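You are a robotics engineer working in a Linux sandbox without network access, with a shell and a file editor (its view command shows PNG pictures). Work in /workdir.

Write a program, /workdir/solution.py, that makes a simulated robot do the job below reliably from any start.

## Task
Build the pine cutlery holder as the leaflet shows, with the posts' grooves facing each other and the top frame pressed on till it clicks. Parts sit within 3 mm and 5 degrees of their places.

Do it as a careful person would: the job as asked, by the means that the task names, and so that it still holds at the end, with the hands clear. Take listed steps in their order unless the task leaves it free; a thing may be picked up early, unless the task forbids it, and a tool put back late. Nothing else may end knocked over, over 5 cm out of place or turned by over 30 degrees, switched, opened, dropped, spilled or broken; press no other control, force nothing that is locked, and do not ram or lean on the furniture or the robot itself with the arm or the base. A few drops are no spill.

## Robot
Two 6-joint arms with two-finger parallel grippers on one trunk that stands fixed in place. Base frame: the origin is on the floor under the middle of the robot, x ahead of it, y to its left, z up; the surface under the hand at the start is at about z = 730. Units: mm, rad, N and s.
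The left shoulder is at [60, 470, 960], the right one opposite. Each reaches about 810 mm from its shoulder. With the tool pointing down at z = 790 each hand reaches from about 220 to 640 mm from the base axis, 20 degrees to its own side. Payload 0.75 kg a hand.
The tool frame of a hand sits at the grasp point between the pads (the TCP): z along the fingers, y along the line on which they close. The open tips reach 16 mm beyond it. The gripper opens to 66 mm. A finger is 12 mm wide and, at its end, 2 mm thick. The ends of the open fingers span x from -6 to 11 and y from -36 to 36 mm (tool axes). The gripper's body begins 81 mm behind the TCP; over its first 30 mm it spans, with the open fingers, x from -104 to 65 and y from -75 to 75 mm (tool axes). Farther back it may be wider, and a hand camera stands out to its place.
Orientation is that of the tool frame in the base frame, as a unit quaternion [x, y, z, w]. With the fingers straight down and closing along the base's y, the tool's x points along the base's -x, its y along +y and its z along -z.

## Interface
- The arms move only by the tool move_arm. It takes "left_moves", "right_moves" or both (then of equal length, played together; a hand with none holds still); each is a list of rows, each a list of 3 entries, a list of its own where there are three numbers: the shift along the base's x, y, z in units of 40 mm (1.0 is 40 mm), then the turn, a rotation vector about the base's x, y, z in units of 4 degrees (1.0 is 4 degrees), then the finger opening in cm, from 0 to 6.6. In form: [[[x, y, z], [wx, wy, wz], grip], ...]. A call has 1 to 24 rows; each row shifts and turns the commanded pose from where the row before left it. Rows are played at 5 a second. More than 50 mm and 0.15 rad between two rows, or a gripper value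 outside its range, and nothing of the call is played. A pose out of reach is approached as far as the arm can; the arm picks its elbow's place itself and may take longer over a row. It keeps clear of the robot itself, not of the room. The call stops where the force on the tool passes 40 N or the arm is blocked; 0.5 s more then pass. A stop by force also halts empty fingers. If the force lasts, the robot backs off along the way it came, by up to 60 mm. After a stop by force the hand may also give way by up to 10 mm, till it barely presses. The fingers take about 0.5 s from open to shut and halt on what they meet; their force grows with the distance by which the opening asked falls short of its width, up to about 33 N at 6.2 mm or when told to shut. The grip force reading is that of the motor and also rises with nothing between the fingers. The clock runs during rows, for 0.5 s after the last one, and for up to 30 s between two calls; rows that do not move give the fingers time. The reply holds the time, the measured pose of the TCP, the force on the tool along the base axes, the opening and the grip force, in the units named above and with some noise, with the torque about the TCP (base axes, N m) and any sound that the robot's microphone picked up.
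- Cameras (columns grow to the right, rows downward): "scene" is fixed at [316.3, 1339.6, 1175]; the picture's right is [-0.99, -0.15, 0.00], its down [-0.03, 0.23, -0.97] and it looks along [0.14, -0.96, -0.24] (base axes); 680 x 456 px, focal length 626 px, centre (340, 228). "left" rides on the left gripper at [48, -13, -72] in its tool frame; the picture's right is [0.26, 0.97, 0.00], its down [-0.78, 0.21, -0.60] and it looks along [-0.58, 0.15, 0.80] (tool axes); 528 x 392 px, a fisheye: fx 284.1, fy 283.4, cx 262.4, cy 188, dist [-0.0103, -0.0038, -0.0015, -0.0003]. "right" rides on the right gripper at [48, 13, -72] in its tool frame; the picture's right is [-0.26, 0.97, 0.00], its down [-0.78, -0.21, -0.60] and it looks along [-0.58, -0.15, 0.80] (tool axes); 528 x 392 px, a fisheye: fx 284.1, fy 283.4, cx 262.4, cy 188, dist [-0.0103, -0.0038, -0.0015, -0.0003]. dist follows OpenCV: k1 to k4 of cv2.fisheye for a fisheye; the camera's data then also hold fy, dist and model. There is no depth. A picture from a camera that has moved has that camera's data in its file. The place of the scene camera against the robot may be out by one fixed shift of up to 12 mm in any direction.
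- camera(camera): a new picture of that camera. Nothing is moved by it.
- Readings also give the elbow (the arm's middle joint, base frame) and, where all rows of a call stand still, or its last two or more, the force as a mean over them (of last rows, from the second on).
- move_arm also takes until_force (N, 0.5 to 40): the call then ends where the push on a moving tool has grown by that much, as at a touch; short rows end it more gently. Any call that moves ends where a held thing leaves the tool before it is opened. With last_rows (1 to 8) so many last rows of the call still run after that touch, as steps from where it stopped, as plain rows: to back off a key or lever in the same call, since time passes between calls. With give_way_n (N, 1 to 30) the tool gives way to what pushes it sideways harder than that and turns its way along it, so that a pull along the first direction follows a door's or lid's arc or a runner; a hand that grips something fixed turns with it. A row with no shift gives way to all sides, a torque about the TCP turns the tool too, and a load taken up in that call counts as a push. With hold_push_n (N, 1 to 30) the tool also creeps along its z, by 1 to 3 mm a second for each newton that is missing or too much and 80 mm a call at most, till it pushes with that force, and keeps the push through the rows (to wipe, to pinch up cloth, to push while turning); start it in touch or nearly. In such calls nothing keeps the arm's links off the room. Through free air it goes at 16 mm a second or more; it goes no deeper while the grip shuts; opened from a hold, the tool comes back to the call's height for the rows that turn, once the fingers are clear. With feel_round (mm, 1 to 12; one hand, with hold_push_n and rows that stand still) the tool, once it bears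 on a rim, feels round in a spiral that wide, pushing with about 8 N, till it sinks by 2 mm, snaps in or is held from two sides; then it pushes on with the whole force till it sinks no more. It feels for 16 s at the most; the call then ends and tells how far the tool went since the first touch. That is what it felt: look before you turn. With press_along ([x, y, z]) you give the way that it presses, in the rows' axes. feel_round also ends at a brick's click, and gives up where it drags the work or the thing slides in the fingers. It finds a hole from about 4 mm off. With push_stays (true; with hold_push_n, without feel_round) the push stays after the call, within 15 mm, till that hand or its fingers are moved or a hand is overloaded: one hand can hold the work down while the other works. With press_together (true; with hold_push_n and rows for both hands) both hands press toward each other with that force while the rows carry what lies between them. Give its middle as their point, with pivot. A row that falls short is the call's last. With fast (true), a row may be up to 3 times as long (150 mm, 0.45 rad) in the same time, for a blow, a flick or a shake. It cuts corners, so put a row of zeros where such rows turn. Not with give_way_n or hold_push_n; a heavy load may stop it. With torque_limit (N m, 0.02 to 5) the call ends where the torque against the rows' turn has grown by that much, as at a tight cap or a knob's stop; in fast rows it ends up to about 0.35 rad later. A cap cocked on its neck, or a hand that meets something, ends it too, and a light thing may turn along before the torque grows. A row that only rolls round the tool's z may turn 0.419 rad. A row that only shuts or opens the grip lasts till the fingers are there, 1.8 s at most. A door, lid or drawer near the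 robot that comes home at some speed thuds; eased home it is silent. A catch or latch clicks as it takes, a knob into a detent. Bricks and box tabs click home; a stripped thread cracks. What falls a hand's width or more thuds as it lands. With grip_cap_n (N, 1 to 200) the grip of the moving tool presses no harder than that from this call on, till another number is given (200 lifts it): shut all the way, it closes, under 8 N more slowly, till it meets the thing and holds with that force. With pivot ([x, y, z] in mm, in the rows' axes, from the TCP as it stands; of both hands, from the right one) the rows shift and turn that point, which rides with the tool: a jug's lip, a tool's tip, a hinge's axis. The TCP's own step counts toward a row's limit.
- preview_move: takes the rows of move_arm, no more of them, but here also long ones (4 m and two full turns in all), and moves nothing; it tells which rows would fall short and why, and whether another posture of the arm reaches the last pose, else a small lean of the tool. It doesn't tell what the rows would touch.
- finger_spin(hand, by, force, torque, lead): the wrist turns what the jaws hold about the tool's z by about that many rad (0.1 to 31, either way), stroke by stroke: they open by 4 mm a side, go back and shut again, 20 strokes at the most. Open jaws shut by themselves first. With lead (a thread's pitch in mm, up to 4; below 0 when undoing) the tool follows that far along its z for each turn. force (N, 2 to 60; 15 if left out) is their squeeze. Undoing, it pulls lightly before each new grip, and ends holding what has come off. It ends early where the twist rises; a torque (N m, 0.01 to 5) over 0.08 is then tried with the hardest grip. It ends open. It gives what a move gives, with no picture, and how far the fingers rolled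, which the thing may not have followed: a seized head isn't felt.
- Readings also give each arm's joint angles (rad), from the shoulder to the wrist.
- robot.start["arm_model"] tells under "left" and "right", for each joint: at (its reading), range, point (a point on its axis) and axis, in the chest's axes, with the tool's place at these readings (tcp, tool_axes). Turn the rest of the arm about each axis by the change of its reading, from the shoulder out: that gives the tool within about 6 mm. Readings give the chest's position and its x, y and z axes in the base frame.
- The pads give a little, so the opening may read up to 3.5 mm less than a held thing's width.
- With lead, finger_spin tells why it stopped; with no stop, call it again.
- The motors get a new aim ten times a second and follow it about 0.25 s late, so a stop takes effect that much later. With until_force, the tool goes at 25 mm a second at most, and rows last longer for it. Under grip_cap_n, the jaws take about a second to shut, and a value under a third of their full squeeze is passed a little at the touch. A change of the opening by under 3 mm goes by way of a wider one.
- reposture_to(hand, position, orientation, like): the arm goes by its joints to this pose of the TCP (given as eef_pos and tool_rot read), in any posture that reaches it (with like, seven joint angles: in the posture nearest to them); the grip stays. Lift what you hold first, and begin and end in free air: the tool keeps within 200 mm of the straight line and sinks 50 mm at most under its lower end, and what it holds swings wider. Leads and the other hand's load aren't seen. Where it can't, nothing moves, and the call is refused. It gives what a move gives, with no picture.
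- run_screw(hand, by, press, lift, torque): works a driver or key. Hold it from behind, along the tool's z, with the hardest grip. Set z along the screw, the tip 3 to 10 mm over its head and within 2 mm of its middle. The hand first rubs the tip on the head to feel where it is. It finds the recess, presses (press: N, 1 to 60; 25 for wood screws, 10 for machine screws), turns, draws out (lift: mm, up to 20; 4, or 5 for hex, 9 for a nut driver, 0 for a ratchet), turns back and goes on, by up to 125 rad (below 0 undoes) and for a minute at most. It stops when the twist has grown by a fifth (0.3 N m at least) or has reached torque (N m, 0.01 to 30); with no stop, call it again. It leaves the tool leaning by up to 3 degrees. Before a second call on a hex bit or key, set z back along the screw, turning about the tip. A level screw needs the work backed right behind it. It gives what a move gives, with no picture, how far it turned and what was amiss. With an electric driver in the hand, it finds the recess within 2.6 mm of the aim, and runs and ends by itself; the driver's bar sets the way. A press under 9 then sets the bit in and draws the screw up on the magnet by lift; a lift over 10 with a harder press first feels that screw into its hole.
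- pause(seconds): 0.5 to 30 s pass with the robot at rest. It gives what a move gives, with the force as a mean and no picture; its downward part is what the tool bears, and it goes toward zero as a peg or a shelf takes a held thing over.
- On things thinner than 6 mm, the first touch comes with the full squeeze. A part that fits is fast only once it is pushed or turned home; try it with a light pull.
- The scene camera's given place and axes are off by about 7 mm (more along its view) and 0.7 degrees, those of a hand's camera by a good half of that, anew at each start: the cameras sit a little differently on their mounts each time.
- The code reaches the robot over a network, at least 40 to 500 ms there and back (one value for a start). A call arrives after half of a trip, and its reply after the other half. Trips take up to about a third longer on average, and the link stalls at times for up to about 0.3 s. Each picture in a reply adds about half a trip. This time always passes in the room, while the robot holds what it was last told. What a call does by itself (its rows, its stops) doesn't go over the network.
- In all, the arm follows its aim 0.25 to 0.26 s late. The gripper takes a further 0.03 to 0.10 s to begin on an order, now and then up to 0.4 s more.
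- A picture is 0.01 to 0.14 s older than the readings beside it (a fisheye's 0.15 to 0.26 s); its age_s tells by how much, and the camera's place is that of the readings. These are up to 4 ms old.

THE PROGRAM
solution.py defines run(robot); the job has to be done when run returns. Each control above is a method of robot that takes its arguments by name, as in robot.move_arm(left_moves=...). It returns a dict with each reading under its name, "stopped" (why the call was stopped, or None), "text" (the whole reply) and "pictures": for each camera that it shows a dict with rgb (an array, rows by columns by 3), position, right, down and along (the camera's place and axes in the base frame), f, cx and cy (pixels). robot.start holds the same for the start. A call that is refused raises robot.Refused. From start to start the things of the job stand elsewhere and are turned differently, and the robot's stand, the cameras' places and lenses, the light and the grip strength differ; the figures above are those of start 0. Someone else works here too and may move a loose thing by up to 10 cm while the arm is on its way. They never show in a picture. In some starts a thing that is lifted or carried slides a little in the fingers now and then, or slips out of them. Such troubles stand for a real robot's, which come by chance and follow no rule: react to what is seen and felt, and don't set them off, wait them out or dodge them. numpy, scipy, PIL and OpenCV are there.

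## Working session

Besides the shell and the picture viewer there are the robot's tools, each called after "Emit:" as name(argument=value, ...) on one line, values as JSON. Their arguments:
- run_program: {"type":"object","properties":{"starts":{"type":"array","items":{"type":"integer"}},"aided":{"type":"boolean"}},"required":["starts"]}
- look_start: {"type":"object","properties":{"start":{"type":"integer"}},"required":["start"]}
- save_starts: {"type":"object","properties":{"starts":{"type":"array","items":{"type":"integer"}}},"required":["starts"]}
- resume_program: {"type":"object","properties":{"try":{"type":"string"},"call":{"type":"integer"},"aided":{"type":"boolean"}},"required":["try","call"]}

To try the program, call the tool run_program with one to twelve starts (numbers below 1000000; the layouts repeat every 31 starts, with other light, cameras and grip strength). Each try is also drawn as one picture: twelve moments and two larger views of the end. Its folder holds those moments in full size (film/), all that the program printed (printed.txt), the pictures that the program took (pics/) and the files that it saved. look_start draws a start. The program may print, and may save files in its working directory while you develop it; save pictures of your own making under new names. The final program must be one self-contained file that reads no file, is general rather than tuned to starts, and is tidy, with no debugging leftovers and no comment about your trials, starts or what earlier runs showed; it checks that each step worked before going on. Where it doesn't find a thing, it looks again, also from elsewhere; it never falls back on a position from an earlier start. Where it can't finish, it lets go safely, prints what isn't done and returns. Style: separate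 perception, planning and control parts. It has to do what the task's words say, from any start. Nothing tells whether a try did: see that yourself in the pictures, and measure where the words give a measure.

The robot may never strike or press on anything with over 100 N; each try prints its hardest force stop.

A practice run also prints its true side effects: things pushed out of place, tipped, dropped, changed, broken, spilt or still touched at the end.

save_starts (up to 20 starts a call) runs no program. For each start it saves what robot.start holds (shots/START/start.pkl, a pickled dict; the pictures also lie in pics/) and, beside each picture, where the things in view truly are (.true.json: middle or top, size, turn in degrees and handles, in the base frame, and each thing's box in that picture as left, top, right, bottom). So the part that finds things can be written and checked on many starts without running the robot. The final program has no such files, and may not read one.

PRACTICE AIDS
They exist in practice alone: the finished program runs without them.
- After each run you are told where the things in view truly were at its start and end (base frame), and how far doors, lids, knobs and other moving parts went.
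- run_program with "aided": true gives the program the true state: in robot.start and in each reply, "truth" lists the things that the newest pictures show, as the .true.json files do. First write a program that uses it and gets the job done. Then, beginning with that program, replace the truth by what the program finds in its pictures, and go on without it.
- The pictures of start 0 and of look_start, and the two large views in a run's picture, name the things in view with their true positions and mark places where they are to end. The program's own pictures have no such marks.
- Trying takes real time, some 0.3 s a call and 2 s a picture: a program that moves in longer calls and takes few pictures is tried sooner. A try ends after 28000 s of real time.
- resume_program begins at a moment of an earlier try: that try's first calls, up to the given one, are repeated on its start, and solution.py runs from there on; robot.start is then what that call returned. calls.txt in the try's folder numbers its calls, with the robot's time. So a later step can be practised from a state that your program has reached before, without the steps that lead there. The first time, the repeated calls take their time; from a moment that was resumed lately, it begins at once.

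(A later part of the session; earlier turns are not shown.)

```bash
cd /workdir/dev; cp -r src src_048; cat src/a_geometry.py src/b_kit.py
```

```text
"""Builds the pine cutlery holder: four posts, two wide panels, three narrow panels, the top frame.

Parts of this file: geometry, the kit's shapes, perception, planning, control, and the job itself.
Units are mm, rad and N; poses are 4 x 4 matrices in the robot's base frame unless said otherwise.
"""
import collections
import functools
import itertools

import cv2
import numpy as np
from scipy.spatial import ConvexHull
from scipy.spatial.transform import Rotation

# ======================================================================================
# Geometry
# ======================================================================================

SIDES = ('left', 'right')
OTHER = {'left': 'right', 'right': 'left'}
SIGN = {'left': 1, 'right': -1}
X, Y, Z = np.eye(3)
DEG = np.pi / 180


def turn(vector):
    return Rotation.from_rotvec(vector).as_matrix()


def turn_vector(matrix):
    return Rotation.from_matrix(matrix).as_rotvec()


def about(axis, angle):
    """The rotation (or rotations) about the x, y or z axis."""
    result = np.tile(np.eye(3), np.shape(angle) + (1, 1))
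    i, j = (axis + 1) % 3, (axis + 2) % 3
    result[..., i, i] = result[..., j, j] = np.cos(angle)
    result[..., j, i], result[..., i, j] = np.sin(angle), -np.sin(angle)
    return result


def about_y(angle):
    return about(1, angle)


def about_z(angle):
    return about(2, angle)


def pose(position=(0, 0, 0), rotation=np.eye(3)):
    result = np.eye(4)
    result[:3, :3], result[:3, 3] = rotation, position
    return result


def upright(x, y, z, yaw=0.0):
    return pose((x, y, z), about_z(yaw))


def nudge(step):
    """The pose (or poses) made of a shift and a rotation vector."""
    step = np.asarray(step, float)
    result = np.tile(np.eye(4), step.shape[:-1] + (1, 1))
    result[..., :3, :3], result[..., :3, 3] = turn(step[..., 3:]), step[..., :3]
    return result


def invert(frame):
    return pose(-frame[:3, :3].T @ frame[:3, 3], frame[:3, :3].T)


def carry(frame, points):
    return points @ np.swapaxes(frame[..., :3, :3], -1, -2) + (frame[:, None, :3, 3] if frame.ndim == 3 else frame[:3, 3])


def offset(first, second):
    """The shift and the rotation vector that lead from one pose to another, in the axes of the first."""
    step = invert(first) @ second
    return np.r_[step[:3, 3], turn_vector(step[:3, :3])]


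def raised(frame, height):
    return pose(Z * height) @ frame


def yaw_of(frame):
    return np.arctan2(frame[1, 0], frame[0, 0])


def tilt_of(frame):
    return np.arccos(np.clip(frame[2, 2], -1, 1))


def wrap(angle, period=2 * np.pi):
    return (angle + period / 2) % period - period / 2


def blend(first, second, share):
    """The pose that lies that share of the straight way from the first to the second."""
    rotation = turn(share * turn_vector(second[:3, :3] @ first[:3, :3].T)) @ first[:3, :3]
    return pose(first[:3, 3] + share * (second[:3, 3] - first[:3, 3]), rotation)


def twists_of(frame):
    """How shifts along and turns about a frame's axes move the space: columns of (velocity at 0, spin)."""
    axes = frame[:3, :3]
    return np.block([[axes, np.cross(frame[:3, 3], axes.T).T], [np.zeros((3, 3)), axes]])


def hand_pose(position, heading=0.0, lean=0.0):
    """Fingers down, closing across the heading, their tips leaning forward along it."""
    return pose(position, about_z(heading) @ about_y(np.pi - lean))


SHOULDER = {side: np.array([60.0, 470.0 * SIGN[side], 960.0]) for side in SIDES}
UPPER_ARM, FOREARM, HAND = np.array([60.0, 0.0, 300.0]), 300.0, 200.0


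def arm_chain(side, joints):
    """The tool's pose, and each joint's axis and a point on it."""
    s = -SIGN[side]
    upper = about_z(s * joints[0]) @ about_y(joints[1])
    elbow = SHOULDER[side] + upper @ UPPER_ARM
    fore = upper @ about_y(joints[2])
    wrist = elbow + FOREARM * fore[:, 2]
    hand = fore @ about_z(s * joints[3]) @ about_y(joints[4])
    axes = np.array([s * Z, upper[:, 1], upper[:, 1], s * fore[:, 2], hand[:, 1], s * hand[:, 2]])
    points = np.array([SHOULDER[side], SHOULDER[side], elbow, wrist, wrist, wrist])
    return pose(wrist + HAND * hand[:, 2], hand @ about_z(s * joints[5])), axes, points


def tool_at(side, joints):
    return arm_chain(side, joints)[0]


def joints_for(side, tool):
    """The joint angles, elbow up, that put the tool there (or many tools); a stretched arm if it is too far."""
    s = -SIGN[side]
    x, y, z = np.moveaxis(wrist_of(side, tool), -1, 0)
    upper, crook = np.linalg.norm(UPPER_ARM), np.arctan2(UPPER_ARM[0], UPPER_ARM[2])
    bend = np.arccos(np.clip((x * x + y * y + z * z - upper ** 2 - FOREARM ** 2) / (2 * upper * FOREARM), -1, 1))
    waist = np.arctan2(y, x)
    shoulder = np.arctan2(np.hypot(x, y), z) - np.arctan2(FOREARM * np.sin(bend), upper + FOREARM * np.cos(bend)) - crook
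    rest = about_y(-shoulder - bend - crook) @ about_z(-waist) @ tool[..., :3, :3]
    return np.stack([s * waist, shoulder, bend + crook, s * np.arctan2(rest[..., 1, 2], rest[..., 0, 2]),
                     np.arccos(np.clip(rest[..., 2, 2], -1, 1)), s * np.arctan2(rest[..., 2, 1], -rest[..., 2, 0])], -1)


def wrist_of(side, tool):
    """The way from the shoulder to the wrist."""
    return tool[..., :3, 3] - HAND * tool[..., :3, 2] - SHOULDER[side]


def bearing(side, point):
    """The heading from the shoulder to a point."""
    return np.arctan2(point[1] - SHOULDER[side][1], point[0] - SHOULDER[side][0])


def nearer_side(point):
    return min(SIDES, key=lambda side: np.linalg.norm(point - SHOULDER[side]))


def camera_mount(side):
    """The hand camera's nominal pose in the tool frame (x right, y down, z along its view)."""
    s = SIGN[side]
    axes = np.array([[.2567 * s, .9665, 0], [-.775, .2058 * s, -.5975], [-.5775, .1533 * s, .8018]]).T
    return pose((48.5, -12.7 * s, -73.0), turn(turn_vector(axes)))


# ======================================================================================
# The kit's and the gripper's shapes
# ======================================================================================

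PINE, WALNUT, GREY = 1, 2, 3
TABLE_Z, BOARD_THICKNESS, BASE_THICKNESS = 730.0, 8.0, 20.0
HOLE_X, HOLE_Y = 62.0, 37.0
TENON, POST_TOP, DOWEL_TOP, PANEL_HEIGHT, RIB_TOP = 13.0, 101.0, 109.0, 87.5, 77.5


class Shape:
    """A rigid thing made of boxes (x0, x1, y0, y1, z0, z1, material), as the cameras see it.

    Its edges are sampled as points with directions, grouped in short runs; its faces as spots with
    a material. Round holes add rings of edge; blanks are boxes that hide things but show no edges.
    """

    def __init__(self, boxes, step=2.0, rings=(), blanks=()):
        self.low, self.high = self.corners(boxes)
        self.materials = np.array([box[6] for box in boxes])
        lines = self.straight_edges(step) + [self.ring(*ring) for ring in rings]
        self.points = np.concatenate([points for points, _ in lines])
        self.directions = np.concatenate([directions for _, directions in lines])
        self.line = np.concatenate([np.full(len(points), k) for k, (points, _) in enumerate(lines)])
        bits = np.concatenate([np.arange(len(points)) // (4 if np.ptp(directions, axis=0).max() == 0 else 2)
                               for points, directions in lines])
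        self.run = np.unique(self.line * 1000 + bits, return_inverse=True)[1]
        self.spots, self.spot_materials = self.face_spots(4 * step)
        self.low, self.high = self.corners(list(boxes) + list(blanks))
        self.skin = self.skin_points()
        self.size = np.linalg.norm(self.skin[:, :2], axis=1).max()

    @staticmethod
    def corners(boxes):
        spans = np.array([box[:6] for box in boxes], float).reshape(-1, 3, 2)
        return spans.min(2), spans.max(2)

    def material_at(self, points):
        inside = ((points[:, None] > self.low) & (points[:, None] < self.high)).all(2)
        return (inside * self.materials).max(1)

    def straight_edges(self, step):
        """The pieces of the boxes' edges along which the surface folds or changes its material."""
        lines = []
        for a, along in enumerate(np.eye(3)):
            first, second = np.roll(along, 1), np.roll(along, 2)
            places = {(u, v) for low, high in zip(self.low, self.high)
                      for u in (low @ first, high @ first) for v in (low @ second, high @ second)}
            stations = np.arange(self.low[:, a].min() + .513 * step, self.high[:, a].max() - .3 * step, step)
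            for u, v in sorted(places):
                points = u * first + v * second + stations[:, None] * along
                around = np.array([self.material_at(points + .05 * (i * first + j * second))
                                   for i in (-1, 1) for j in (-1, 1)])
                solid = (around > 0).sum(0)
                shows = (solid % 2 == 1) | ((solid == 2) & (2 * around.max(0) != around.sum(0)))
                if shows.sum() > 1:
                    lines.append((points[shows], np.tile(along, (shows.sum(), 1))))
        return lines

    @staticmethod
    def ring(centre, radius):
        angles = np.arange(20) * np.pi / 10
        outward = np.c_[np.cos(angles), np.sin(angles), 0 * angles]
        return np.array(centre) + radius * outward, np.cross(Z, outward)

    def face_spots(self, step):
        spots, materials = [], []
        for low, high, material in zip(self.low, self.high, self.materials):
            counts = np.maximum(1, np.round((high - low) / step)).astype(int)
            grids = [low[a] + (np.arange(counts[a]) + .5) / counts[a] * (high[a] - low[a]) for a in range(3)]
            for a, face in [(a, face) for a in range(3) for face in (low[a] - .02, high[a] + .02)]:
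                points = np.array(list(itertools.product(*[[face] if b == a else grids[b] for b in range(3)])))
                points = points[(self.material_at(points) == 0) & (points[:, 2] > 0)]
                spots.append(points)
                materials.append(np.full(len(points), material))
        return np.concatenate(spots), np.concatenate(materials)

    def skin_points(self, step=8.0):
        """A coarse lattice on the boxes' faces, for keeping clear of them."""
        points = []
        for low, high in zip(self.low, self.high):
            lattice = np.array(list(itertools.product(*[np.linspace(a, b, int(2 + (b - a) / step)) for a, b in zip(low, high)])))
            points.append(lattice[((lattice == low) | (lattice == high)).any(1)])
        points = np.concatenate(points)
        return points[np.unique(np.round(points / 6), axis=0, return_index=True)[1]]

    def hides(self, eye, points):
        """Which points (in this shape's frame) it hides from the eye."""
        rays = points - eye
        rays[np.abs(rays) < 1e-9] = 1e-9
        first, second = (self.low + .08 - eye) / rays[:, None], (self.high - .08 - eye) / rays[:, None]
        enter, leave = np.minimum(first, second).max(2), np.maximum(first, second).min(2)
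        return ((enter < leave) & (enter < 1) & (leave > 0)).any(1)

    def distance(self, points):
        """How far the points (in this shape's frame) are from it."""
        gaps = np.maximum(0, np.maximum(self.low - points[:, None], points[:, None] - self.high))
        return np.sqrt((gaps ** 2).sum(2).min(1))


def holed_base(half=5.7):
    x0, x1, y0, y1 = HOLE_X - half, HOLE_X + half, HOLE_Y - half, HOLE_Y + half
    slabs = [(-80, 80, -y0, y0), (-80, 80, y1, 55), (-80, 80, -55, -y1)]
    slabs += [(u, v, s * y0, s * y1) for s in (-1, 1) for u, v in ((-80, -x1), (-x0, x0), (x1, 80))]
    return [slab + (0, BASE_THICKNESS, PINE) for slab in slabs] + [(-80, 80, -55, 55, 0, 6, PINE)]


BASE = Shape(holed_base())
# A post's grooves open to its own +x and +y.
POST = Shape([box + (TENON, POST_TOP, WALNUT) for box in
              ((-9, 3.9, -9, 3.9), (3.9, 9, -9, -3.5), (-9, -3.5, 3.9, 9), (3.5, 9, 3.5, 9))]
             + [(-5, 5, -5, 5, 0, TENON, PINE)], step=1.5, blanks=[(-4, 4, -4, 4, POST_TOP, DOWEL_TOP)])
# A wide panel's ribs stand out to its own +y.
WIDE_PANEL = Shape([(-57.5, 57.5, -3, 3, 0, PANEL_HEIGHT, PINE)]
                   + [(s * 3.5, s * 8.3, 3, 8, 0, RIB_TOP, WALNUT) for s in (-1, 1)])
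NARROW_PANEL = Shape([(-32.5, 32.5, -3, 3, 0, PANEL_HEIGHT, PINE)])
FRAME = Shape([box + (0, 10, WALNUT) for s in (-1, 1) for box in ((-73, 73, s * 27, s * 47), (s * 53, s * 73, -27, 27))]
              + [(-6, 6, -27, 27, 0, 10, WALNUT), (-6, 6, -24.5, 24.5, 10, 28, WALNUT)],
              rings=[((i * HOLE_X, j * HOLE_Y, 10), 4.0) for i in (-1, 1) for j in (-1, 1)])

# How the kit comes packed: each part's shape and its (x, y, yaw) on its board.
POST_RACK = [(POST, x, -85, yaw * DEG) for x, yaw in ((-100, 90), (-34, 0), (32, -90), (98, 90))] \
    + [(WIDE_PANEL, 0, y, np.pi) for y in (0, 85)]
PANEL_RACK = [(NARROW_PANEL, -75, y, 0) for y in (-85, 0, 85)]


def board_with(rack):
    holders = []
    for shape, x, y, _ in rack:
        half_x, half_y, top = {POST: (13, 13, 21), WIDE_PANEL: (50, 10, 26), NARROW_PANEL: (39, 10, 26)}[shape]
        holders.append((x - half_x, x + half_x, y - half_y, y + half_y, BOARD_THICKNESS, top))
    shape = Shape([(-145, 145, -135, 135, 0, BOARD_THICKNESS, GREY)], step=4.0, blanks=holders)
    free = shape.distance(shape.spots + 4 * Z) > 3
    shape.spots, shape.spot_materials = shape.spots[free], shape.spot_materials[free]
    shape.skin = shape.skin[shape.skin[:, 2] > 20]
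    return shape


POST_BOARD, PANEL_BOARD = board_with(POST_RACK), board_with(PANEL_RACK)


Gate = collections.namedtuple('Gate', 'height play depth')


class Place:
    """Where a part belongs.

    Its slots are the part's right poses there, and its mates the points of the part's foot that enter
    the fit. On their way down they pass gates, each with a height above the slot, a play along the part's
    x and y, and a depth at which it is surely passed. The stops are the heights just above each gate,
    and one just within the last. A part that wedges can go down beside its fit by forcing the walls apart.
    """

    def __init__(self, name, shape, slots, mates, gates, clicks=False, wedges=False):
        self.name, self.shape, self.slots, self.clicks, self.wedges = name, shape, slots, clicks, wedges
        self.mates = np.array([(x, y, 0.0) for x, y in mates])
        self.gates = [Gate(height, np.array(play), depth) for height, play, depth in gates]
        self.mouth = self.gates[-1].height
        self.stops = [gate.height + 3.5 for gate in self.gates] + [self.mouth - 3]
        self.hover = self.stops[0]


def slots_at(x, y, z, *yaws):
    return [upright(x, y, z, yaw * DEG) for yaw in yaws]


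def ends(half):
    return [(-half, 0), (half, 0)]


CORNERS = ((-1, -1), (1, -1), (1, 1), (-1, 1))
POST_FOOT, POST_HEIGHT, DOWEL = BASE_THICKNESS - TENON, POST_TOP - TENON, DOWEL_TOP - POST_TOP
ANY = 9.0       # the play along an axis that a gate leaves free
INTO_HOLE = [(TENON, (.75, .75), 3)]
BETWEEN_POSTS = [(POST_HEIGHT + DOWEL, (1.8, ANY), 2.2), (POST_HEIGHT, (2.4, .55), 4)]
BETWEEN_RIBS = [(PANEL_HEIGHT, (1.5, ANY), 2.2), (RIB_TOP, (ANY, .55), 4)]
# The leaflet's steps, each with the places on the base that it fills.
LEAFLET = [
    [Place('corner post', POST, slots_at(i * HOLE_X, j * HOLE_Y, POST_FOOT, 90 * k), [(0, 0)], INTO_HOLE)
     for k, (i, j) in enumerate(CORNERS)],
    [Place('wide panel', WIDE_PANEL, slots_at(0, j * HOLE_Y, BASE_THICKNESS, 90 + 90 * j), ends(55.5), BETWEEN_POSTS) for j in (-1, 1)],
    [Place('end panel', NARROW_PANEL, slots_at(i * HOLE_X, 0, BASE_THICKNESS, 90, -90), ends(30.5), BETWEEN_POSTS) for i in (-1, 1)],
    [Place('divider', NARROW_PANEL, slots_at(0, 0, BASE_THICKNESS, 90, -90), ends(31), BETWEEN_RIBS, wedges=True)],
    [Place('top frame', FRAME, slots_at(0, 0, BASE_THICKNESS + POST_HEIGHT, 0, 180),
           [(i * HOLE_X, j * HOLE_Y) for i, j in CORNERS], [(DOWEL, (1.4, 1.4), 2.2)], clicks=True)]]
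# The places on the boards, for a part that has to be put back.
PACKING = {shape: Place('part to put back', shape, [], mates, gates) for shape, mates, gates in (
    (POST, [(0, 0)], INTO_HOLE), (WIDE_PANEL, ends(30), [(18, (ANY, .55), 4)]),
    (NARROW_PANEL, ends(30.5), [(18, (.8, .55), 4)]), (FRAME, [(0, 0)], [(DOWEL, (ANY, ANY), 2.2)]))}

# A finger in the tool frame, with y counted outward from its pad: convex pieces, and the straight
# edges that its own hand's camera sees against the background.
FINGER_PIECES = [
    np.array([(-1.5, 0, 16), (8, 0, 16), (8.5, 2, 16), (-1.5, 2, 16), (-26, 7, -53), (-26, 30, -50), (17, 5.5, -38), (19.7, 26, -39)]),
    np.array([(x, y, z) for x, z in ((14, -35), (21, -38), (26.5, -46), (26.5, -60), (14, -60)) for y in (6, 30)]),
    np.array(list(itertools.product((-26, 24), (7, 30), (-53, -81))))]
FINGER_EDGES = [((-1.05, 0, 16.07), (-26.12, 6.97, -52.64)), ((7.81, 0, 16.2), (-1.75, -.1, 15.87)),
                ((8.54, 1.9, 16.72), (19.7, 26.23, -38.98))]
PADS = pose(8 * Z)
# The rest of the gripper: its body with the bracket, and the camera.
HAND_PIECES = [np.array(list(itertools.product((-45, 45), (-75, 75), (-81, -111)))),
               np.array(list(itertools.product((-125, -45), (-35, 35), (-81, -135)))),
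               np.array(list(itertools.product((-35, 35), (-35, 35), (-111, -230)))),
               np.array(list(itertools.product((35, 70), (-32, 32), (-66, -111))))]


def gripper_pieces(opening):
    fingers = [(piece + Y * opening / 2) * (1, s, 1) for piece in FINGER_PIECES for s in (-1, 1)]
    return fingers, HAND_PIECES


@functools.cache
def gripper_faces(opening):
    """The gripper's convex pieces as their faces' planes, the fingers' first."""
    return [np.unique(ConvexHull(piece).equations.round(3), axis=0) for piece in sum(gripper_pieces(opening), [])]


@functools.cache
def gripper_points(opening):
    return np.concatenate([between_corners(piece, 5) for piece in sum(gripper_pieces(opening), [])])


def fingers_hide(eye, points, opening, margin=1.0):
    """Which points (in the tool frame) the fingers hide from the eye, or nearly."""
    rays, hidden = points - eye, np.zeros(len(points), bool)
    ends = 1 - 3 * margin / np.linalg.norm(rays, axis=1)
    for faces in gripper_faces(round(2 * opening) / 2)[:2 * len(FINGER_PIECES)]:
        rates = rays @ faces[:, :3].T
        crossings = (margin - faces[:, :3] @ eye - faces[:, 3]) / (rates + 1e-12)
        hidden |= np.where(rates < 0, crossings, 0).max(1) < np.minimum(np.where(rates > 0, crossings, 1).min(1), ends)
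    return hidden


def finger_outline(opening):
    """Points on both fingers' edges, the edges' directions, and a point inside the finger of each."""
    shares = np.linspace(.15, .85, 16)[:, None]
    edges = [(np.array([*edge, (0, 12, -25)]) + Y * opening / 2) * (1, s, 1) for edge in FINGER_EDGES for s in (-1, 1)]
    return (np.concatenate([a + shares * (b - a) for a, b, _ in edges]),
            np.repeat([(b - a) / np.linalg.norm(b - a) for a, b, _ in edges], len(shares), axis=0),
            np.repeat([inside for _, _, inside in edges], len(shares), axis=0))


def between_corners(piece, count):
    """Points on the lines between all corners of a convex piece."""
    first, second = np.triu_indices(len(piece), 1)
    shares = np.linspace(0, 1, count)[:, None, None]
    return (piece[first] * shares + piece[second] * (1 - shares)).reshape(-1, 3)
```

```bash
cd /workdir/dev; cat src/f_job.py
```

```text
# ======================================================================================
# The job
# ======================================================================================

PARKED = {side: hand_pose((250, 470 * SIGN[side], 1080)) for side in SIDES}
OUTLOOKS = [(400, 270), (300, 180), (500, 180), (300, 400), (500, 400), (400, -270)]
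ALL_ROUND, HALF_ROUND = np.arange(-180, 180, 10) * DEG, np.arange(-90, 90, 10) * DEG


class Job:
    def __init__(self, robot):
        self.scene = Scene({side: read_joints(robot.start, side) for side in SIDES})
        self.hands, self.kit = Hands(robot, self.scene), Kit(self.scene)
        self.planner, self.out = None, set(SIDES)
        self.held = None        # the transfer whose part is in the fingers
        self.inside = None      # the transfer whose part is well within its fit, but not known to be home
        self.doing = None       # the kind of transfer or push that is under way

    # ---- looking

    def inspect(self, side, body, picture=None):
        """Fits a thing that is not in a hand to a new picture. Tells whether that shows it; None if it cannot."""
        picture = picture or self.hands.picture(side)
        self.scene.track(picture, body.root(), (0, 6, 25), body)
        return self.scene.shows(picture, body)

    def use(self, side):
        """Gets the other arm out of this one's way."""
        if OTHER[side] in self.out:
            self.hands.travel(OTHER[side], PARKED[OTHER[side]])
        self.out = {side}

    def view(self, side, point, swing, distance):
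        """A picture of a point from above, to which nothing is fitted yet."""
        self.use(side)
        self.hands.travel(side, view_of(side, point, swing, distance, self.hands.hang(side)))
        if not (self.held and self.held.side == side):
            self.hands.set_grip(side, 66)
        return self.hands.picture(side)

    def search(self, body, centre, radius, yaws, side=None):
        """Finds a thing near a point, looking from several sides if need be."""
        first, last_seen = side or nearer_side(centre), body.local
        for side, swing, farther in ((first, 0, 0), (first, 35, 40), (first, -35, 40), (OTHER[first], 0, 40), (first, 0, 120)):
            self.scene.forget(body)
            picture = self.view(side, centre, swing * DEG, 200 + radius + body.shape.size + farther)
            self.scene.fit(picture, [member for board in self.kit.boards for member in self.scene.family(board)])
            if self.scene.locate(picture, body, centre, radius, yaws):
                return picture
        self.scene.put(body, None, last_seen, spread(5, .2, .1, 3))
        raise Trouble(f'the {body.name} was not found')

    def find_board(self, board, sign):
        self.scene.forget(board)
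        for x, y in OUTLOOKS:
            centre = np.array([x, sign * y, TABLE_Z])
            side = nearer_side(centre)
            picture = self.view(side, centre, -bearing(side, centre), 480)
            if self.scene.fit_mount(picture) and self.scene.locate(picture, board, centre, 180, ALL_ROUND):
                return self.search(board, board.local[:3, 3], 108, yaw_of(board.local) + HALF_ROUND[7:12])
        raise Trouble(f'the {board.name} was not found')

    def survey(self):
        kit = self.kit
        for side in sorted(SIDES, key=lambda side: -SIGN[side] * self.scene.pose(side)[1, 3]):
            self.hands.reposture(side, PARKED[side])
        self.out = set()
        self.find_board(kit.boards[1], -1)
        self.search(kit.frame, carry(kit.boards[1].local, np.array([80, 20, BOARD_THICKNESS])), 120, HALF_ROUND)
        self.find_board(kit.boards[0], 1)
        self.search(kit.base, np.mean([board.local[:3, 3] for board in kit.boards], axis=0) + 20 * X, 130, HALF_ROUND)
        self.planner = Planner(kit)

    def find_dropped(self, part):
        """Looks from several sides whether a part that left the fingers has fallen back into its rack."""
        point = self.scene.pose(part)[:3, 3]
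        for swing in (0, 35, -35):
            picture = self.view(nearer_side(point), point, swing * DEG, 280)
            self.kit.shelve(part)
            if self.inspect(picture.side, part, picture):
                return
            self.scene.forget(part)

    def take_stock(self):
        """Finds all loose things anew, near where they were last seen; the base with a hand that holds nothing."""
        kit = self.kit
        for board in kit.boards:
            self.search(board, board.local[:3, 3], 120, yaw_of(board.local) + HALF_ROUND[6:13])
        for body, side in (kit.frame, None), (kit.base, self.held and OTHER[self.held.side]):
            if body.parent is None:
                self.search(body, body.local[:3, 3], 120, yaw_of(body.local) + HALF_ROUND, side)
        for part in kit.missing():
            self.find_dropped(part)

    # ---- bringing the base within reach

    def push_base(self, push, side, tools):
        base, hands = self.kit.base, self.hands
        planned, self.doing = self.scene.pose(base), push.kind
        self.use(side)
        hands.set_grip(side, 0)
        hands.travel(side, raised(tools[0], 40))
        if self.inspect(side, base) is False:
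            raise Trouble('the base is not where it was')
        tools = self.scene.pose(base) @ invert(planned) @ tools
        hands.glide(side, tools[0], 8)
        way = tools[-1][:3, 3] - tools[0][:3, 3]
        hands.follow(side, hands.paced(side, tools, 6), force=way / np.linalg.norm(way), learn=0)
        hands.glide(side, pose(-8 * way / np.linalg.norm(way) + 4 * Z) @ self.scene.pose(side), learn=0)
        expected = self.scene.pose(base) @ push.motion[-1]
        self.search(base, expected[:3, 3], 54, yaw_of(expected) + HALF_ROUND[5:14], side)

    def slide_base(self, handle, way):
        """Slides the base along a way by one of its parts, then sets that part straight in its fit again."""
        side, base, hands, scene = handle.side, self.kit.base, self.hands, self.scene
        self.inside = handle
        self.pick(handle, 3)
        for leg in way, way[[-1, -1, -1]]:
            hold = invert(scene.pose(base)) @ scene.pose(side)
            bent = leg @ [blend(invert(leg[0]) @ scene.pose(base), pose(), share) for share in np.linspace(0, 1, len(leg))]
            try:
                hands.follow(side, hands.paced(side, bent @ hold, 8), learn=0)
            finally:
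                moved = scene.pose(side) @ invert(hold)
                scene.put(base, None, upright(*moved[:2, 3], base.local[2, 3], yaw_of(moved)), spread(1.5, .3, .1, .5))
                scene.let_swing(base, handle.slot[:3, 3], 6 * DEG if handle.part.shape is POST else 1.5 * DEG)
            self.watch(handle, give=4)
            if np.abs(offset(way[-1], scene.pose(base)) / (4, 4, 4, 1, 1, 4 * DEG)).max() < 1:
                break
        for _ in range(4):
            if np.abs(self.miss(handle)[3:]).max() < 1.2 * DEG:
                break
            hands.glide(side, self.tool_for(handle, 4), 5, learn=0)
            self.watch(handle, give=4)
        self.push_home(handle)
        self.release(handle)

    # ---- taking a part to its place

    def hover(self, transfer):
        """Brings the open hand over the part."""
        self.use(transfer.side)
        self.hands.grip[transfer.side] = opening_for(transfer.width)
        self.hands.travel(transfer.side, lifted(transfer.side, self.scene.pose(transfer.part) @ transfer.pickup, 60))

    def pick(self, transfer, lift):
        side, part, hands, scene = transfer.side, transfer.part, self.hands, self.scene
        grasp, self.doing = lambda: scene.pose(part) @ transfer.pickup, transfer.kind
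        self.hover(transfer)
        if not self.inspect(side, part):
            raise Trouble(f'the {transfer.place.name} is not where it was')
        for attempt in range(4):
            hands.glide(side, grasp(), 9)
            self.inspect(side, part)
            if np.abs(offset(grasp(), scene.pose(side)) / (2.5, 1.2, 3, DEG, 2 * DEG, DEG)).max() < 1:
                break
        hands.set_grip(side, 0)
        if not -3.8 < hands.width(side) - transfer.width < 2.5:
            raise Trouble(f'the fingers shut to {hands.width(side)} mm on the {transfer.place.name}')
        self.held, transfer.pickup, transfer.origin = transfer, transfer.grasp, transfer.origin or self.kit.origin(part)
        self.kit.unsettle(part)
        scene.grip(part, side, transfer.grasp)
        hands.glide(side, raised(scene.pose(side), lift), 5, learn=0)
        self.check_hold(transfer)

    def seat_of(self, transfer):
        return self.kit.seat(transfer.holder, transfer.place, transfer.slot)

    def miss(self, transfer):
        """The part's shift and turn from its seat."""
        return offset(self.seat_of(transfer), self.scene.pose(transfer.part))

    def height(self, transfer):
        """How high the highest of the part's mates is above its seat."""
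        return carry(nudge(self.miss(transfer)), transfer.place.mates)[:, 2].max()

    def tool_for(self, transfer, height, miss=np.zeros(6)):
        """The tool's pose that has the held part so high above its seat, and off it by a shift and a turn."""
        return self.seat_of(transfer) @ raised(nudge(miss), height) @ invert(transfer.part.local)

    def watch(self, transfer, give=1.0):
        """Looks at the held part and the holder, which may have given way since the last look."""
        picture = self.hands.picture(transfer.side)
        shaded = transfer.part.shape is FRAME and self.height(transfer) < 25
        shown = self.scene.track(picture, transfer.holder, (.3 * give,) if shaded else (1.3 * give, 10, 25))
        self.check_hold(transfer, picture)
        if shown is False and not shaded:
            raise Trouble(f'the {transfer.holder.name} is not where it should be')

    def check_hold(self, transfer, picture=None):
        """Fits the held part to a picture; to a new one with more doubt, as after lifting it."""
        amounts = (0, 10, 35) if picture else (4, 12, 35)
        if self.scene.track(picture or self.hands.picture(transfer.side), transfer.part, amounts, origin=invert(transfer.grasp)) is False:
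            raise Trouble(f'the {transfer.place.name} is not in the fingers as it should be')

    def carry_over(self, transfer):
        """Brings the part over its place. The frame would hide the holder, so it stops short first for a look."""
        side, place = transfer.side, transfer.place
        above = lambda: lifted(side, self.tool_for(transfer, place.hover), 23)
        short, give = pose(110 * above()[:3, 0] * (1, 1, 0)) @ above(), 4
        self.use(side)
        self.hands.rise(side)
        self.check_hold(transfer)
        if transfer.part.shape is FRAME and reaches(side, short) and self.planner.in_room(short[None], 66.0):
            self.hands.travel(side, short)
            self.watch(transfer, give)
            give = 1
        self.hands.travel(side, above())
        self.watch(transfer, give)
        self.hands.glide(side, self.tool_for(transfer, place.hover + 4), 6)
        self.watch(transfer)

    def dab(self, transfer, level, aim, lead, extra):
        """Dabs to one of the place's stops and looks. Returns what the arm missed its aim by."""
        stop = transfer.place.stops[level] + extra
        self.hands.dab(transfer.side, self.tool_for(transfer, stop, aim.at(0) + lead), DAB_LIFT + max(0, transfer.place.hover - stop))
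        strayed = self.miss(transfer) - aim.at(stop)
        strayed[2] = self.height(transfer) - stop
        self.watch(transfer)
        return strayed

    def lower(self, transfer, level, aim, lead):
        """Lowers the part gently from one stop to the next. Tells whether it passed the gate between them.

        A post that stays half-way in is turned to and fro, which frees it if it has only caught on an edge.
        """
        place, tried = transfer.place, self.miss(transfer)
        gate, last = place.gates[level], level + 1 == len(place.gates)
        for step in range(2 + last):
            self.hands.creep(transfer.side, self.tool_for(transfer, place.stops[level + 1] - 2.5 * step, aim.at(0) + lead))
            if step == 2 and place.shape is POST:
                self.hands.wiggle(transfer.side, self.scene.pose(transfer.part)[:3, 3])
            self.watch(transfer)
            depth = gate.height - self.height(transfer)
            if depth > gate.depth:
                return True
            if depth < .7:
                break
        aim.blocked_at(gate, tried, self.miss(transfer))
        return False

    def enter(self, transfer):
        """Lines the part up over each gate of its fit and lowers it through, anew till it is in.

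        The lead is what the arm has to aim off by, as its dabs have shown.
        """
        place, aim, lead, level = transfer.place, Aim(transfer.place), np.zeros(6), 0
        for attempt in range(32):
            strayed = self.dab(transfer, level, aim, lead, 2.5 * (attempt == 0))
            if level and self.height(transfer) > place.stops[level] + 3:
                level -= 1
                continue
            lead -= correction(strayed, attempt, level > 0)
            while aim.allows(place.gates[level], self.miss(transfer)) and self.lower(transfer, level, aim, lead):
                level += 1
                if level == len(place.gates):
                    return
        raise Trouble(f'the {place.name} did not go in')

    def push_home(self, transfer):
        """Pushes the part down its fit, keeping it on its line, till it bears on something; the frame till it clicks.

        Tells whether it went right down.
        """
        side, place, hands = transfer.side, transfer.place, self.hands
        free, pressed, stride = hands.upthrust(side), 0.0, 8
        silent = lambda: place.clicks and not hands.clicks
        while pressed < 11 + 12 * silent() and (pressed < 1.5 or hands.upthrust(side) - free < 6 + 12 * silent()):
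            height, (x, y, *_) = self.height(transfer), self.miss(transfer)
            step = min(stride, max(height, 0) + 3.5)
            aside = self.seat_of(transfer)[:3, :3] @ np.clip((-.7 * x, -.7 * y, 0), -1.5, 1.5)
            hands.shift_height(side, -step, aside=aside * (height > 8))
            self.watch(transfer, give=2)
            sank = height - self.height(transfer)
            pressed = pressed + step - sank if sank < .4 * step or height - sank < 1 else 0.0
            free, stride = min(free, hands.upthrust(side)), 4 if pressed else min(stride + 6, 20)
            if not silent() and self.miss(transfer)[2] < max(place.mouth - 12, 5):
                self.inside = transfer
        down = not silent() if place.clicks else self.miss(transfer)[2] < 3
        hands.shift_height(side, min(pressed, 8) + SLACK / 2, 8)
        return down

    def settle(self, transfer, miss=np.zeros(6)):
        if transfer.holder is self.kit.base:
            self.kit.settle(transfer.place, transfer.slot, transfer.part, miss)
        else:
            self.kit.shelve(transfer.part)

    def let_go(self, transfer):
        self.settle(transfer, self.miss(transfer) * (0, 0, 1, 0, 1, 0))
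        self.held = None
        self.hands.set_grip(transfer.side, opening_for(transfer.width))

    def is_home(self, transfer):
        """Looks at a part that was let go. Tells whether it stands right down in its fit."""
        self.scene.loosen(transfer.holder, spread(1, 0, 0, .7))
        picture = self.hands.picture(transfer.side)
        if self.inspect(transfer.side, transfer.part, picture) is False:
            return False
        if transfer.place.wedges and self.kit.splay(picture) > 1.75 * DEG:
            return False
        if transfer.part.shape is not FRAME and (self.miss(transfer)[2] > 2.5 or self.height(transfer) > 4):
            return False
        self.settle(transfer)
        self.inside = None
        return True

    def release(self, transfer):
        side = transfer.side
        self.let_go(transfer)
        self.hands.glide(side, lifted(side, self.scene.pose(side), 55), 10, learn=0)
        if not self.is_home(transfer):
            raise Trouble(f'the {transfer.place.name} does not stand right down in its place')

    def review(self, transfer):
        """Has a second look at a part that may not be home. If it is not, draws it out to be fitted anew."""
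        self.hover(transfer)
        if not self.is_home(transfer):
            self.pick(transfer, 0)
            self.inside = None
            self.hands.rise(transfer.side)

    def fit_part(self, transfer):
        if not self.held:
            self.pick(transfer, GRASPS[transfer.part.shape].lift_out)
        self.carry_over(transfer)
        self.kit.let_lean(transfer.place, transfer.slot)
        self.hands.clicks = 0
        self.enter(transfer)
        if not self.push_home(transfer):
            self.inside = None
            raise Trouble(f'the {transfer.place.name} stuck on its way down')
        self.release(transfer)

    def put_back(self):
        self.held.turn_back()
        self.fit_part(self.held)

    # ---- the whole

    def prepare(self):
        """Returns the next transfer, after moving the base if that makes it much easier."""
        kit, planner = self.kit, self.planner
        transfer, _ = planner.try_out(kit.base.local)
        for moves in range(8):
            if not kit.filled and (push := planner.plan_push()):
                self.push_base(*push)
            elif kit.filled and (slide := planner.plan_slide(1 + moves)):
                self.slide_base(*slide)
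            else:
                break
            transfer, _ = planner.try_out(kit.base.local)
        if not transfer:
            raise Trouble(f'no arm can fit the {kit.steps_left()[0][0].name}')
        return transfer

    def back_off(self):
        """Takes the hands up out of the work. A part that is well within its fit stays there."""
        hands, held = self.hands, self.held
        if held and (self.inside or held.place.clicks and hands.clicks):
            self.let_go(held)
        elif held and hands.width(held.side) < held.width - 3.8:
            self.held = None
            self.kit.shelve(held.part)
            self.scene.forget(held.part)
        for side in self.out:
            if not (self.held and self.held.side == side) and hands.grip[side] == 0 and hands.width(side) > 1.5:
                hands.set_grip(side, opening_for(hands.width(side)))
            hands.rise(side)

    def recover(self):
        """Takes stock after a setback. A part that has failed twice is put back, to be tried another way."""
        self.planner.failures[self.doing] += 1
        self.back_off()
        self.take_stock()
        if self.inside:
            self.review(self.inside)
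        if self.held and self.planner.failures[self.held.kind] >= 2:
            self.planner.shun(self.kit.base.local)
            self.put_back()

    def assemble(self):
        """Goes through the leaflet, from its start or from where a setback left the work."""
        if self.planner:
            self.recover()
        else:
            self.survey()
        while self.kit.steps_left() and not self.kit.missing():
            self.fit_part(self.held or self.prepare())

    def withdraw(self):
        """Puts back a part that is still in the fingers, and takes the hands away."""
        self.back_off()
        if self.held:
            self.put_back()
        for side in self.out:
            self.hands.travel(side, PARKED[side])

    def build(self):
        persist(self.assemble, 10)
        undone = ['finding a part that is not in its place on its board'] * bool(self.kit.missing())
        undone += [f'fitting the {place.name}' for step in self.kit.steps_left() for place in step]
        undone += [f'seating the {self.inside.place.name}'] if self.inside and not self.held else []
        undone += [] if persist(self.withdraw, 3) else ['taking the hands clear']
        print(f"Not done: {', '.join(undone)}." if undone else 'The holder is built, and its top frame has clicked on.')


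def persist(task, tries):
    """Does a task, taking it up again after each setback or numerical failure. Tells whether it got done."""
    for _ in range(tries):
        try:
            task()
            return True
        except (Trouble, ValueError) as trouble:
            print(f'Setback: {trouble}.')
    return False


def run(robot):
    Job(robot).build()
```

```bash
cd /workdir/dev; cat src/c_perception.py | head -330
```

```text
# ======================================================================================
# Perception
# ======================================================================================


def read_joints(reply, side):
    return joints_for(side, pose(reply[side + '_eef_pos'], Rotation.from_quat(reply[side + '_tool_rot']).as_matrix()))


class Picture:
    """One picture of a hand's camera, with the arms' readings at that moment."""

    def __init__(self, data, reply, side, white=None):
        self.side, self.rgb = side, data['rgb']
        self.focal, self.centre = np.array([data['f'], data['fy']]), np.array([data['cx'], data['cy']])
        self.distortion = data['dist']
        self.joints = {s: read_joints(reply, s) for s in SIDES}
        self.opening = {s: reply[s + '_grip_width'] for s in SIDES}
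        self.smooth = cv2.GaussianBlur(self.rgb.astype(np.float32), (0, 0), .6)
        self.white = self.table_colour() if white is None else white
        self.open = self.clear = np.ones(self.rgb.shape[:2], bool)
        self.cues = {}

    def chroma(self):
        light = np.log(cv2.GaussianBlur(self.smooth, (0, 0), .8) + 4)
        return np.dstack([light[..., 0] - light[..., 1], light[..., 1] - light[..., 2]])

    def table_colour(self):
        """The chroma of the bright yellowish table top, against which the camera's colour cast is taken out."""
        chroma, green = self.chroma(), self.smooth[..., 1]
        yellowish = chroma[..., 1] > .18
        return np.median(chroma[yellowish & (green >= np.percentile(green[yellowish], 50))], axis=0) \
            if yellowish.mean() > .05 else None

    def project(self, points):
        """Pixels of points in the camera's frame."""
        off_axis = np.hypot(points[..., 0], points[..., 1]) + 1e-9
        angle = np.arctan2(off_axis, points[..., 2])
        square, k = np.minimum(angle * angle, 2), self.distortion
        radius = angle * (1 + square * (k[0] + square * (k[1] + square * (k[2] + square * k[3]))))
        return points[..., :2] * (radius / off_axis)[..., None] * self.focal + self.centre

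    def cells(self, pixels):
        height, width = self.clear.shape
        return np.clip(pixels[..., 1] + .5, 0, height - 1).astype(int), np.clip(pixels[..., 0] + .5, 0, width - 1).astype(int)

    def beside(self, pieces):
        """The pixels that are clear of the picture's rim and of these convex pieces (in the camera's frame)."""
        covered = np.zeros(self.clear.shape, np.uint8)
        for piece in pieces:
            points = between_corners(piece, 7)
            points = points[points[:, 2] > .2 * np.linalg.norm(points, axis=1)]
            if len(points) > 2:
                cv2.fillConvexPoly(covered, cv2.convexHull(self.project(points).round().astype(np.int32)), 1)
        covered[[0, -1]] = covered[:, [0, -1]] = 1
        rows, columns = np.indices(covered.shape)
        covered[np.hypot(columns - self.centre[0], rows - self.centre[1]) > 290] = 1
        return cv2.dilate(covered, np.ones((7, 7))) == 0

    def cue_maps(self, blur):
        """Per pixel: how strongly and which way an edge runs (2 maps), and how like each material it is (-1 to 1)."""
        if 0 not in self.cues:
            light = np.log(self.smooth + 12)
            gx, gy = cv2.Sobel(light, -1, 1, 0) / 8, cv2.Sobel(light, -1, 0, 1) / 8
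            energy = (gx * gx + gy * gy).sum(2) + .035 ** 2
            chroma = self.chroma() - (self.white if self.white is not None else (.07, .32))
            yellow = chroma[..., 1]
            red = chroma[..., 0] - .24 * yellow
            ramp = lambda value, width: np.clip(value / width, -1, 1)
            pine = np.minimum.reduce([ramp(red - .018, .015), ramp(.1 - red, .03), ramp(yellow + .08, .05)])
            grey = np.minimum(ramp(-.05 - red, .025), ramp(-.18 - yellow, .06))
            maps = [(gy * gy - gx * gx).sum(2) / energy, -2 * (gx * gy).sum(2) / energy,
                    pine, ramp(red - .1, .03), grey]
            self.cues[0] = np.dstack(maps).astype(np.float32)
        if blur not in self.cues:
            self.cues[blur] = cv2.GaussianBlur(self.cues[0] * self.clear[..., None], (0, 0), blur, borderType=cv2.BORDER_CONSTANT)
            self.cues[blur][..., :2] *= np.sqrt(blur)
        return self.cues[blur]

    def likeness(self, marks, frames, blur):
        """How well the picture bears out the marks, for each of the frames that carry them into the camera's."""
        points, directions, spots, materials = marks
        maps, frames = self.cue_maps(blur), frames.astype(np.float32)
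        pixels = self.project(carry(frames, points))
        run = self.project(carry(frames, points + directions)) - pixels
        u, v, edge = run[..., 0], run[..., 1], maps[self.cells(pixels)]
        length = np.hypot(u, v) + 1e-6
        along = (edge[..., 0] * (u * u - v * v) + edge[..., 1] * 2 * u * v) / length
        return along.sum(1) / length.sum(1) + .5 * maps[self.cells(self.project(carry(frames, spots))) + (1 + materials,)].mean(1)

    def find_edges(self, points, directions, runs, reach, strong=12):
        """For each run of points (in the camera's frame), how far across it the picture's edge lies.

        Returns each run's first index, its middle, the pixels that it moves across itself for each mm
        along the camera's axes, the edge's offset in pixels, and how plain that edge is (0 to 1).
        """
        pixels = self.project(points)
        along = self.project(points + .1 * directions) - pixels
        length = np.linalg.norm(along, axis=1)
        along /= length[:, None] + 1e-9
        across = along[:, ::-1] * (-1, 1)
        gains = np.stack([((self.project(points + .05 * axis) - pixels) * across).sum(1) / .05 for axis in np.eye(3)], 1)
        stations = np.arange(-reach - 1.5, reach + 1.6, .5)
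        profile = 0
        for shift in (-.7, .7):
            grid = (pixels + shift * along)[:, None] + stations[:, None] * across[:, None]
            profile += cv2.remap(self.smooth, grid.astype(np.float32), None, cv2.INTER_CUBIC, borderMode=cv2.BORDER_REPLICATE) / 2
        first = np.flatnonzero(np.r_[True, np.diff(runs) != 0])
        count = np.diff(np.r_[first, len(runs)])
        mean = lambda values: (np.add.reduceat(values, first).T / count).T
        profile = np.maximum(mean(profile), 1)
        slope = np.linalg.norm(profile[:, 2:] - profile[:, :-2], axis=2)
        stations = stations[2:-2]
        peaks = (slope[:, 1:-1] >= slope[:, 2:]) & (slope[:, 1:-1] > slope[:, :-2])
        merit = peaks * np.minimum(slope[:, 1:-1], strong) * np.exp(-.5 * (stations / (.6 * reach)) ** 2)
        best, rows = merit.argmax(1), np.arange(len(first))
        before, top, after = (slope[rows, best + k] for k in range(3))
        shifts = stations[best] + .25 * (before - after) / np.minimum(before - 2 * top + after, -1e-6)
        plain = (merit.max(1) > 0) * np.clip((top - 2) / 6, 0, 1) * np.minimum(mean(length) * count * 4, 1)
        return first, mean(points), mean(gains), shifts, plain


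class Body:
    """Something with a pose: in the room (no parent), on another body, or on a hand (parent 'left' or 'right').

    A body that is held by its parent stays near a home pose; its play is the covariance about that.
    """

    def __init__(self, name, shape, slot):
        self.name, self.shape, self.slot = name, shape, slice(slot, slot + 6)
        self.parent, self.local, self.known = None, np.eye(4), False
        self.home = self.play = None

    def root(self):
        return self.parent.root() if isinstance(self.parent, Body) else self


def spread(shift, height, tilt, yaw):
    """Standard deviations of a pose in its own frame, from mm and degrees."""
    return np.array([shift, shift, height, tilt * DEG, tilt * DEG, yaw * DEG])


SLIP = np.array([.1, .02, .14, .07 * DEG, .2 * DEG, .04 * DEG])     # how a part moves between the pads, in their frame
SLIDING = np.array([1, 0, 1, 0, 1, 0])                              # which of those motions last; the pads undo the others


class Scene:
    """Where everything is, kept by a Kalman filter that is fed with the edges in the hands' pictures.

    Besides the bodies' poses it keeps what the arms' readings miss: an offset for each joint, which
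    drifts as the arm moves, and the way each camera sits on its hand.
    """

    def __init__(self, joints):
        self.joints, self.joints_seen = dict(joints), dict(joints)
        self.offsets = {side: np.zeros(6) for side in SIDES}
        self.offset_slot = {side: slice(6 * k, 6 * k + 6) for k, side in enumerate(SIDES)}
        self.covariance = np.diag(np.tile([.01, .012, .015, .04, .04, .05], 2) ** 2)
        self.nodes, self.random = [], np.random.default_rng(0)
        self.cameras = {side: self.add(side + ' camera', None) for side in SIDES}
        for side, camera in self.cameras.items():
            self.put(camera, side, camera_mount(side), spread(3, 4.5, .35, .45))

    # ---- bookkeeping

    def add(self, name, shape):
        self.nodes.append(Body(name, shape, len(self.covariance)))
        self.covariance = np.pad(self.covariance, (0, 6))
        self.loosen(self.nodes[-1], np.ones(6))
        return self.nodes[-1]

    def put(self, body, parent, local, deviations, tied=False):
        body.parent, body.local, body.known = parent, local, True
        body.home, body.play = (local, np.diag(np.square(deviations))) if tied else (None, None)
        self.covariance[body.slot] = self.covariance[:, body.slot] = 0
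        self.loosen(body, deviations)

    def loosen(self, body, deviations):
        self.covariance[body.slot, body.slot] += np.diag(np.square(deviations) + 1e-10)

    def grip(self, body, side, grasp):
        """Takes a body to be in a hand by about this grasp, centred and squared by the pads."""
        self.put(body, side, self.slid(invert(grasp), invert(self.pose(side)) @ self.pose(body)), np.zeros(6), tied=True)
        body.play = self.slip(body, (.5, .3, .5, .3 * DEG, .8 * DEG, .3 * DEG))
        self.covariance[body.slot, body.slot] += body.play

    @staticmethod
    def slid(local, towards):
        """A held body's pose after sliding between the pads as near as it can to another."""
        return PADS @ nudge(offset(PADS, towards @ invert(local) @ PADS) * SLIDING) @ invert(PADS) @ local

    @staticmethod
    def slip(body, deviations):
        """The covariance of a held body's pose for deviations in the pads' frame.

        A panel lies flat on the pads; a picture that has it askew has likely taken its grain for an edge.
        """
        askew = .25 if body.shape in (WIDE_PANEL, NARROW_PANEL) else 1
        motion = twists_of(invert(body.local) @ PADS) * deviations * (1, 1, 1, askew, 1, 1)
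        return motion @ motion.T

    def let_move(self, body, amount):
        """Allows for a body having slid between the pads; or on the table, with the readings being farther off too."""
        if body.parent in SIDES:
            self.covariance[body.slot, body.slot] += self.slip(body, np.minimum(amount, (99, 10, 99, 10, 99, 10)) * SLIP)
        else:
            self.loosen(body, amount * spread(.3, 0, 0, .22))

    def let_swing(self, body, pivot, angle):
        """Allows for a body having turned on the table about a point of its own."""
        motion = twists_of(pose(pivot))[:, 5] * angle
        self.covariance[body.slot, body.slot] += np.outer(motion, motion)

    def rattle(self, share=.25):
        """Forgets a share of what is known of held bodies' poses beyond that they are near their homes."""
        kept = np.sqrt(1 - share)
        for body in [body for body in self.nodes if body.home is not None]:
            body.local = blend(body.home, body.local, kept)
            self.covariance[body.slot] *= kept
            self.covariance[:, body.slot] *= kept
            self.covariance[body.slot, body.slot] += share * body.play

    def let_drift(self, side, amount):
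        """Allows for an arm's offsets having changed as on a way of so many rad."""
        slot = self.offset_slot[side]
        self.covariance[slot, slot] += np.diag(np.square([.001, .002, .002, .003, .003, .003]) * amount)

    def forget(self, body):
        body.known = False

    def bodies(self):
        return [body for body in self.nodes if body.shape and body.known and body.root().known]

    def family(self, head):
        return [body for body in self.bodies() if body is head or body.parent is head]

    def save(self):
        return dict(self.offsets), [(node.parent, node.local, node.known) for node in self.nodes], self.covariance.copy()

    def restore(self, saved, step=None):
        """Goes back to saved poses, or to those moved by a step of the filter's state."""
        step = np.zeros(len(self.covariance)) if step is None else step
        self.offsets = {side: saved[0][side] + step[self.offset_slot[side]] for side in SIDES}
        for node, (parent, local, known) in zip(self.nodes, saved[1]):
            node.parent, node.local, node.known = parent, local @ nudge(step[node.slot]), known
        self.covariance = saved[2].copy()

    def pose(self, node, joints=None):
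        """The true pose of a body or of a hand's tool."""
        if node is None:
            return np.eye(4)
        if node in SIDES:
            return tool_at(node, (joints or self.joints)[node] + self.offsets[node])
        return self.pose(node.parent, joints) @ node.local

    def twists(self, node, joints):
        """How each entry of the filter's state moves a body or a tool."""
        if isinstance(node, Body):
            result = self.twists(node.parent, joints)
            result[:, node.slot] = twists_of(self.pose(node, joints))
            return result
        result = np.zeros((6, len(self.covariance)))
        if node:
            _, axes, points = arm_chain(node, joints[node] + self.offsets[node])
            result[:, self.offset_slot[node]] = np.c_[np.cross(points, axes), axes].T
        return result

    def sighting(self, picture, body):
        """A body's pose in a picture's camera frame, and how the filter's state moves it there."""
        camera = self.cameras[picture.side]
        to_camera = invert(self.pose(camera, picture.joints))
        motion = twists_of(to_camera) @ (self.twists(body, picture.joints) - self.twists(camera, picture.joints))
        return to_camera @ self.pose(body, picture.joints), motion

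    # ---- what a picture should show

    def take_in(self, picture):
        """Allows for what may have changed since the last picture, and masks the grippers."""
        self.rattle()
        for side in SIDES:
            self.let_drift(side, np.linalg.norm(picture.joints[side] - self.joints_seen[side]) + .02)
        self.joints_seen = dict(picture.joints)
        self.mask(picture)

    def mask(self, picture):
        """Marks which pixels are clear of the other hand (open), and of the camera's own fingers too (clear)."""
        side, other = picture.side, OTHER[picture.side]
        to_camera = invert(self.pose(self.cameras[side], picture.joints))
        own, others = ([carry(to_camera @ self.pose(hand, picture.joints), piece) for piece in pieces] for hand, pieces in (
            (side, gripper_pieces(picture.opening[side])[0]), (other, sum(gripper_pieces(picture.opening[other]), []))))
        picture.open = picture.beside(others)
        picture.clear, picture.cues = picture.open & picture.beside(own), {}

    def in_sight(self, picture, body, points):
        """The indices of those points on a body that the picture should show."""
        camera = self.cameras[picture.side]
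        eye = self.pose(camera, picture.joints)
        points = carry(self.pose(body, picture.joints), points)
        seen = carry(invert(eye), points)
        cells = picture.cells(picture.project(seen))
        index = np.flatnonzero(picture.open[cells])
        index = index[picture.clear[cells][index] | ~fingers_hide(camera.local[:3, 3], carry(camera.local, seen[index]), picture.opening[picture.side])]
        for other in self.bodies():
            if len(index):
                to_other = invert(self.pose(other, picture.joints))
                index = index[~other.shape.hides(carry(to_other, eye[:3, 3]), carry(to_other, points[index]))]
        return index

    def runs_in_sight(self, picture, bodies):
        return sum(len(set(body.shape.run[self.in_sight(picture, body, body.shape.points)])) for body in bodies)

    def marks(self, picture, bodies, frame, count=250, only_in_sight=True):
        """A sample of the bodies' edges and spots in the given frame, for Picture.likeness."""
        columns = [], [], [], []
        for body in bodies:
            shape, place = body.shape, invert(frame) @ self.pose(body, picture.joints)
            edges, spots = ((self.in_sight(picture, body, points) if only_in_sight else np.flatnonzero(points[:, 2] > 6.5))
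                            for points in (shape.points, shape.spots))
            values = (carry(place, shape.points[edges]), shape.directions[edges] @ place[:3, :3].T,
                      carry(place, shape.spots[spots]), shape.spot_materials[spots])
            for column, value in zip(columns, values):
                column.append(value)
        points, directions, spots, materials = (np.concatenate(column) for column in columns)
        if min(len(points), len(spots)) < 8:
            return None
        some, few = self.random.permutation(len(points))[:count], self.random.permutation(len(spots))[:count]
        return points[some].astype(np.float32), directions[some].astype(np.float32), spots[few].astype(np.float32), materials[few]

    # ---- fitting
```

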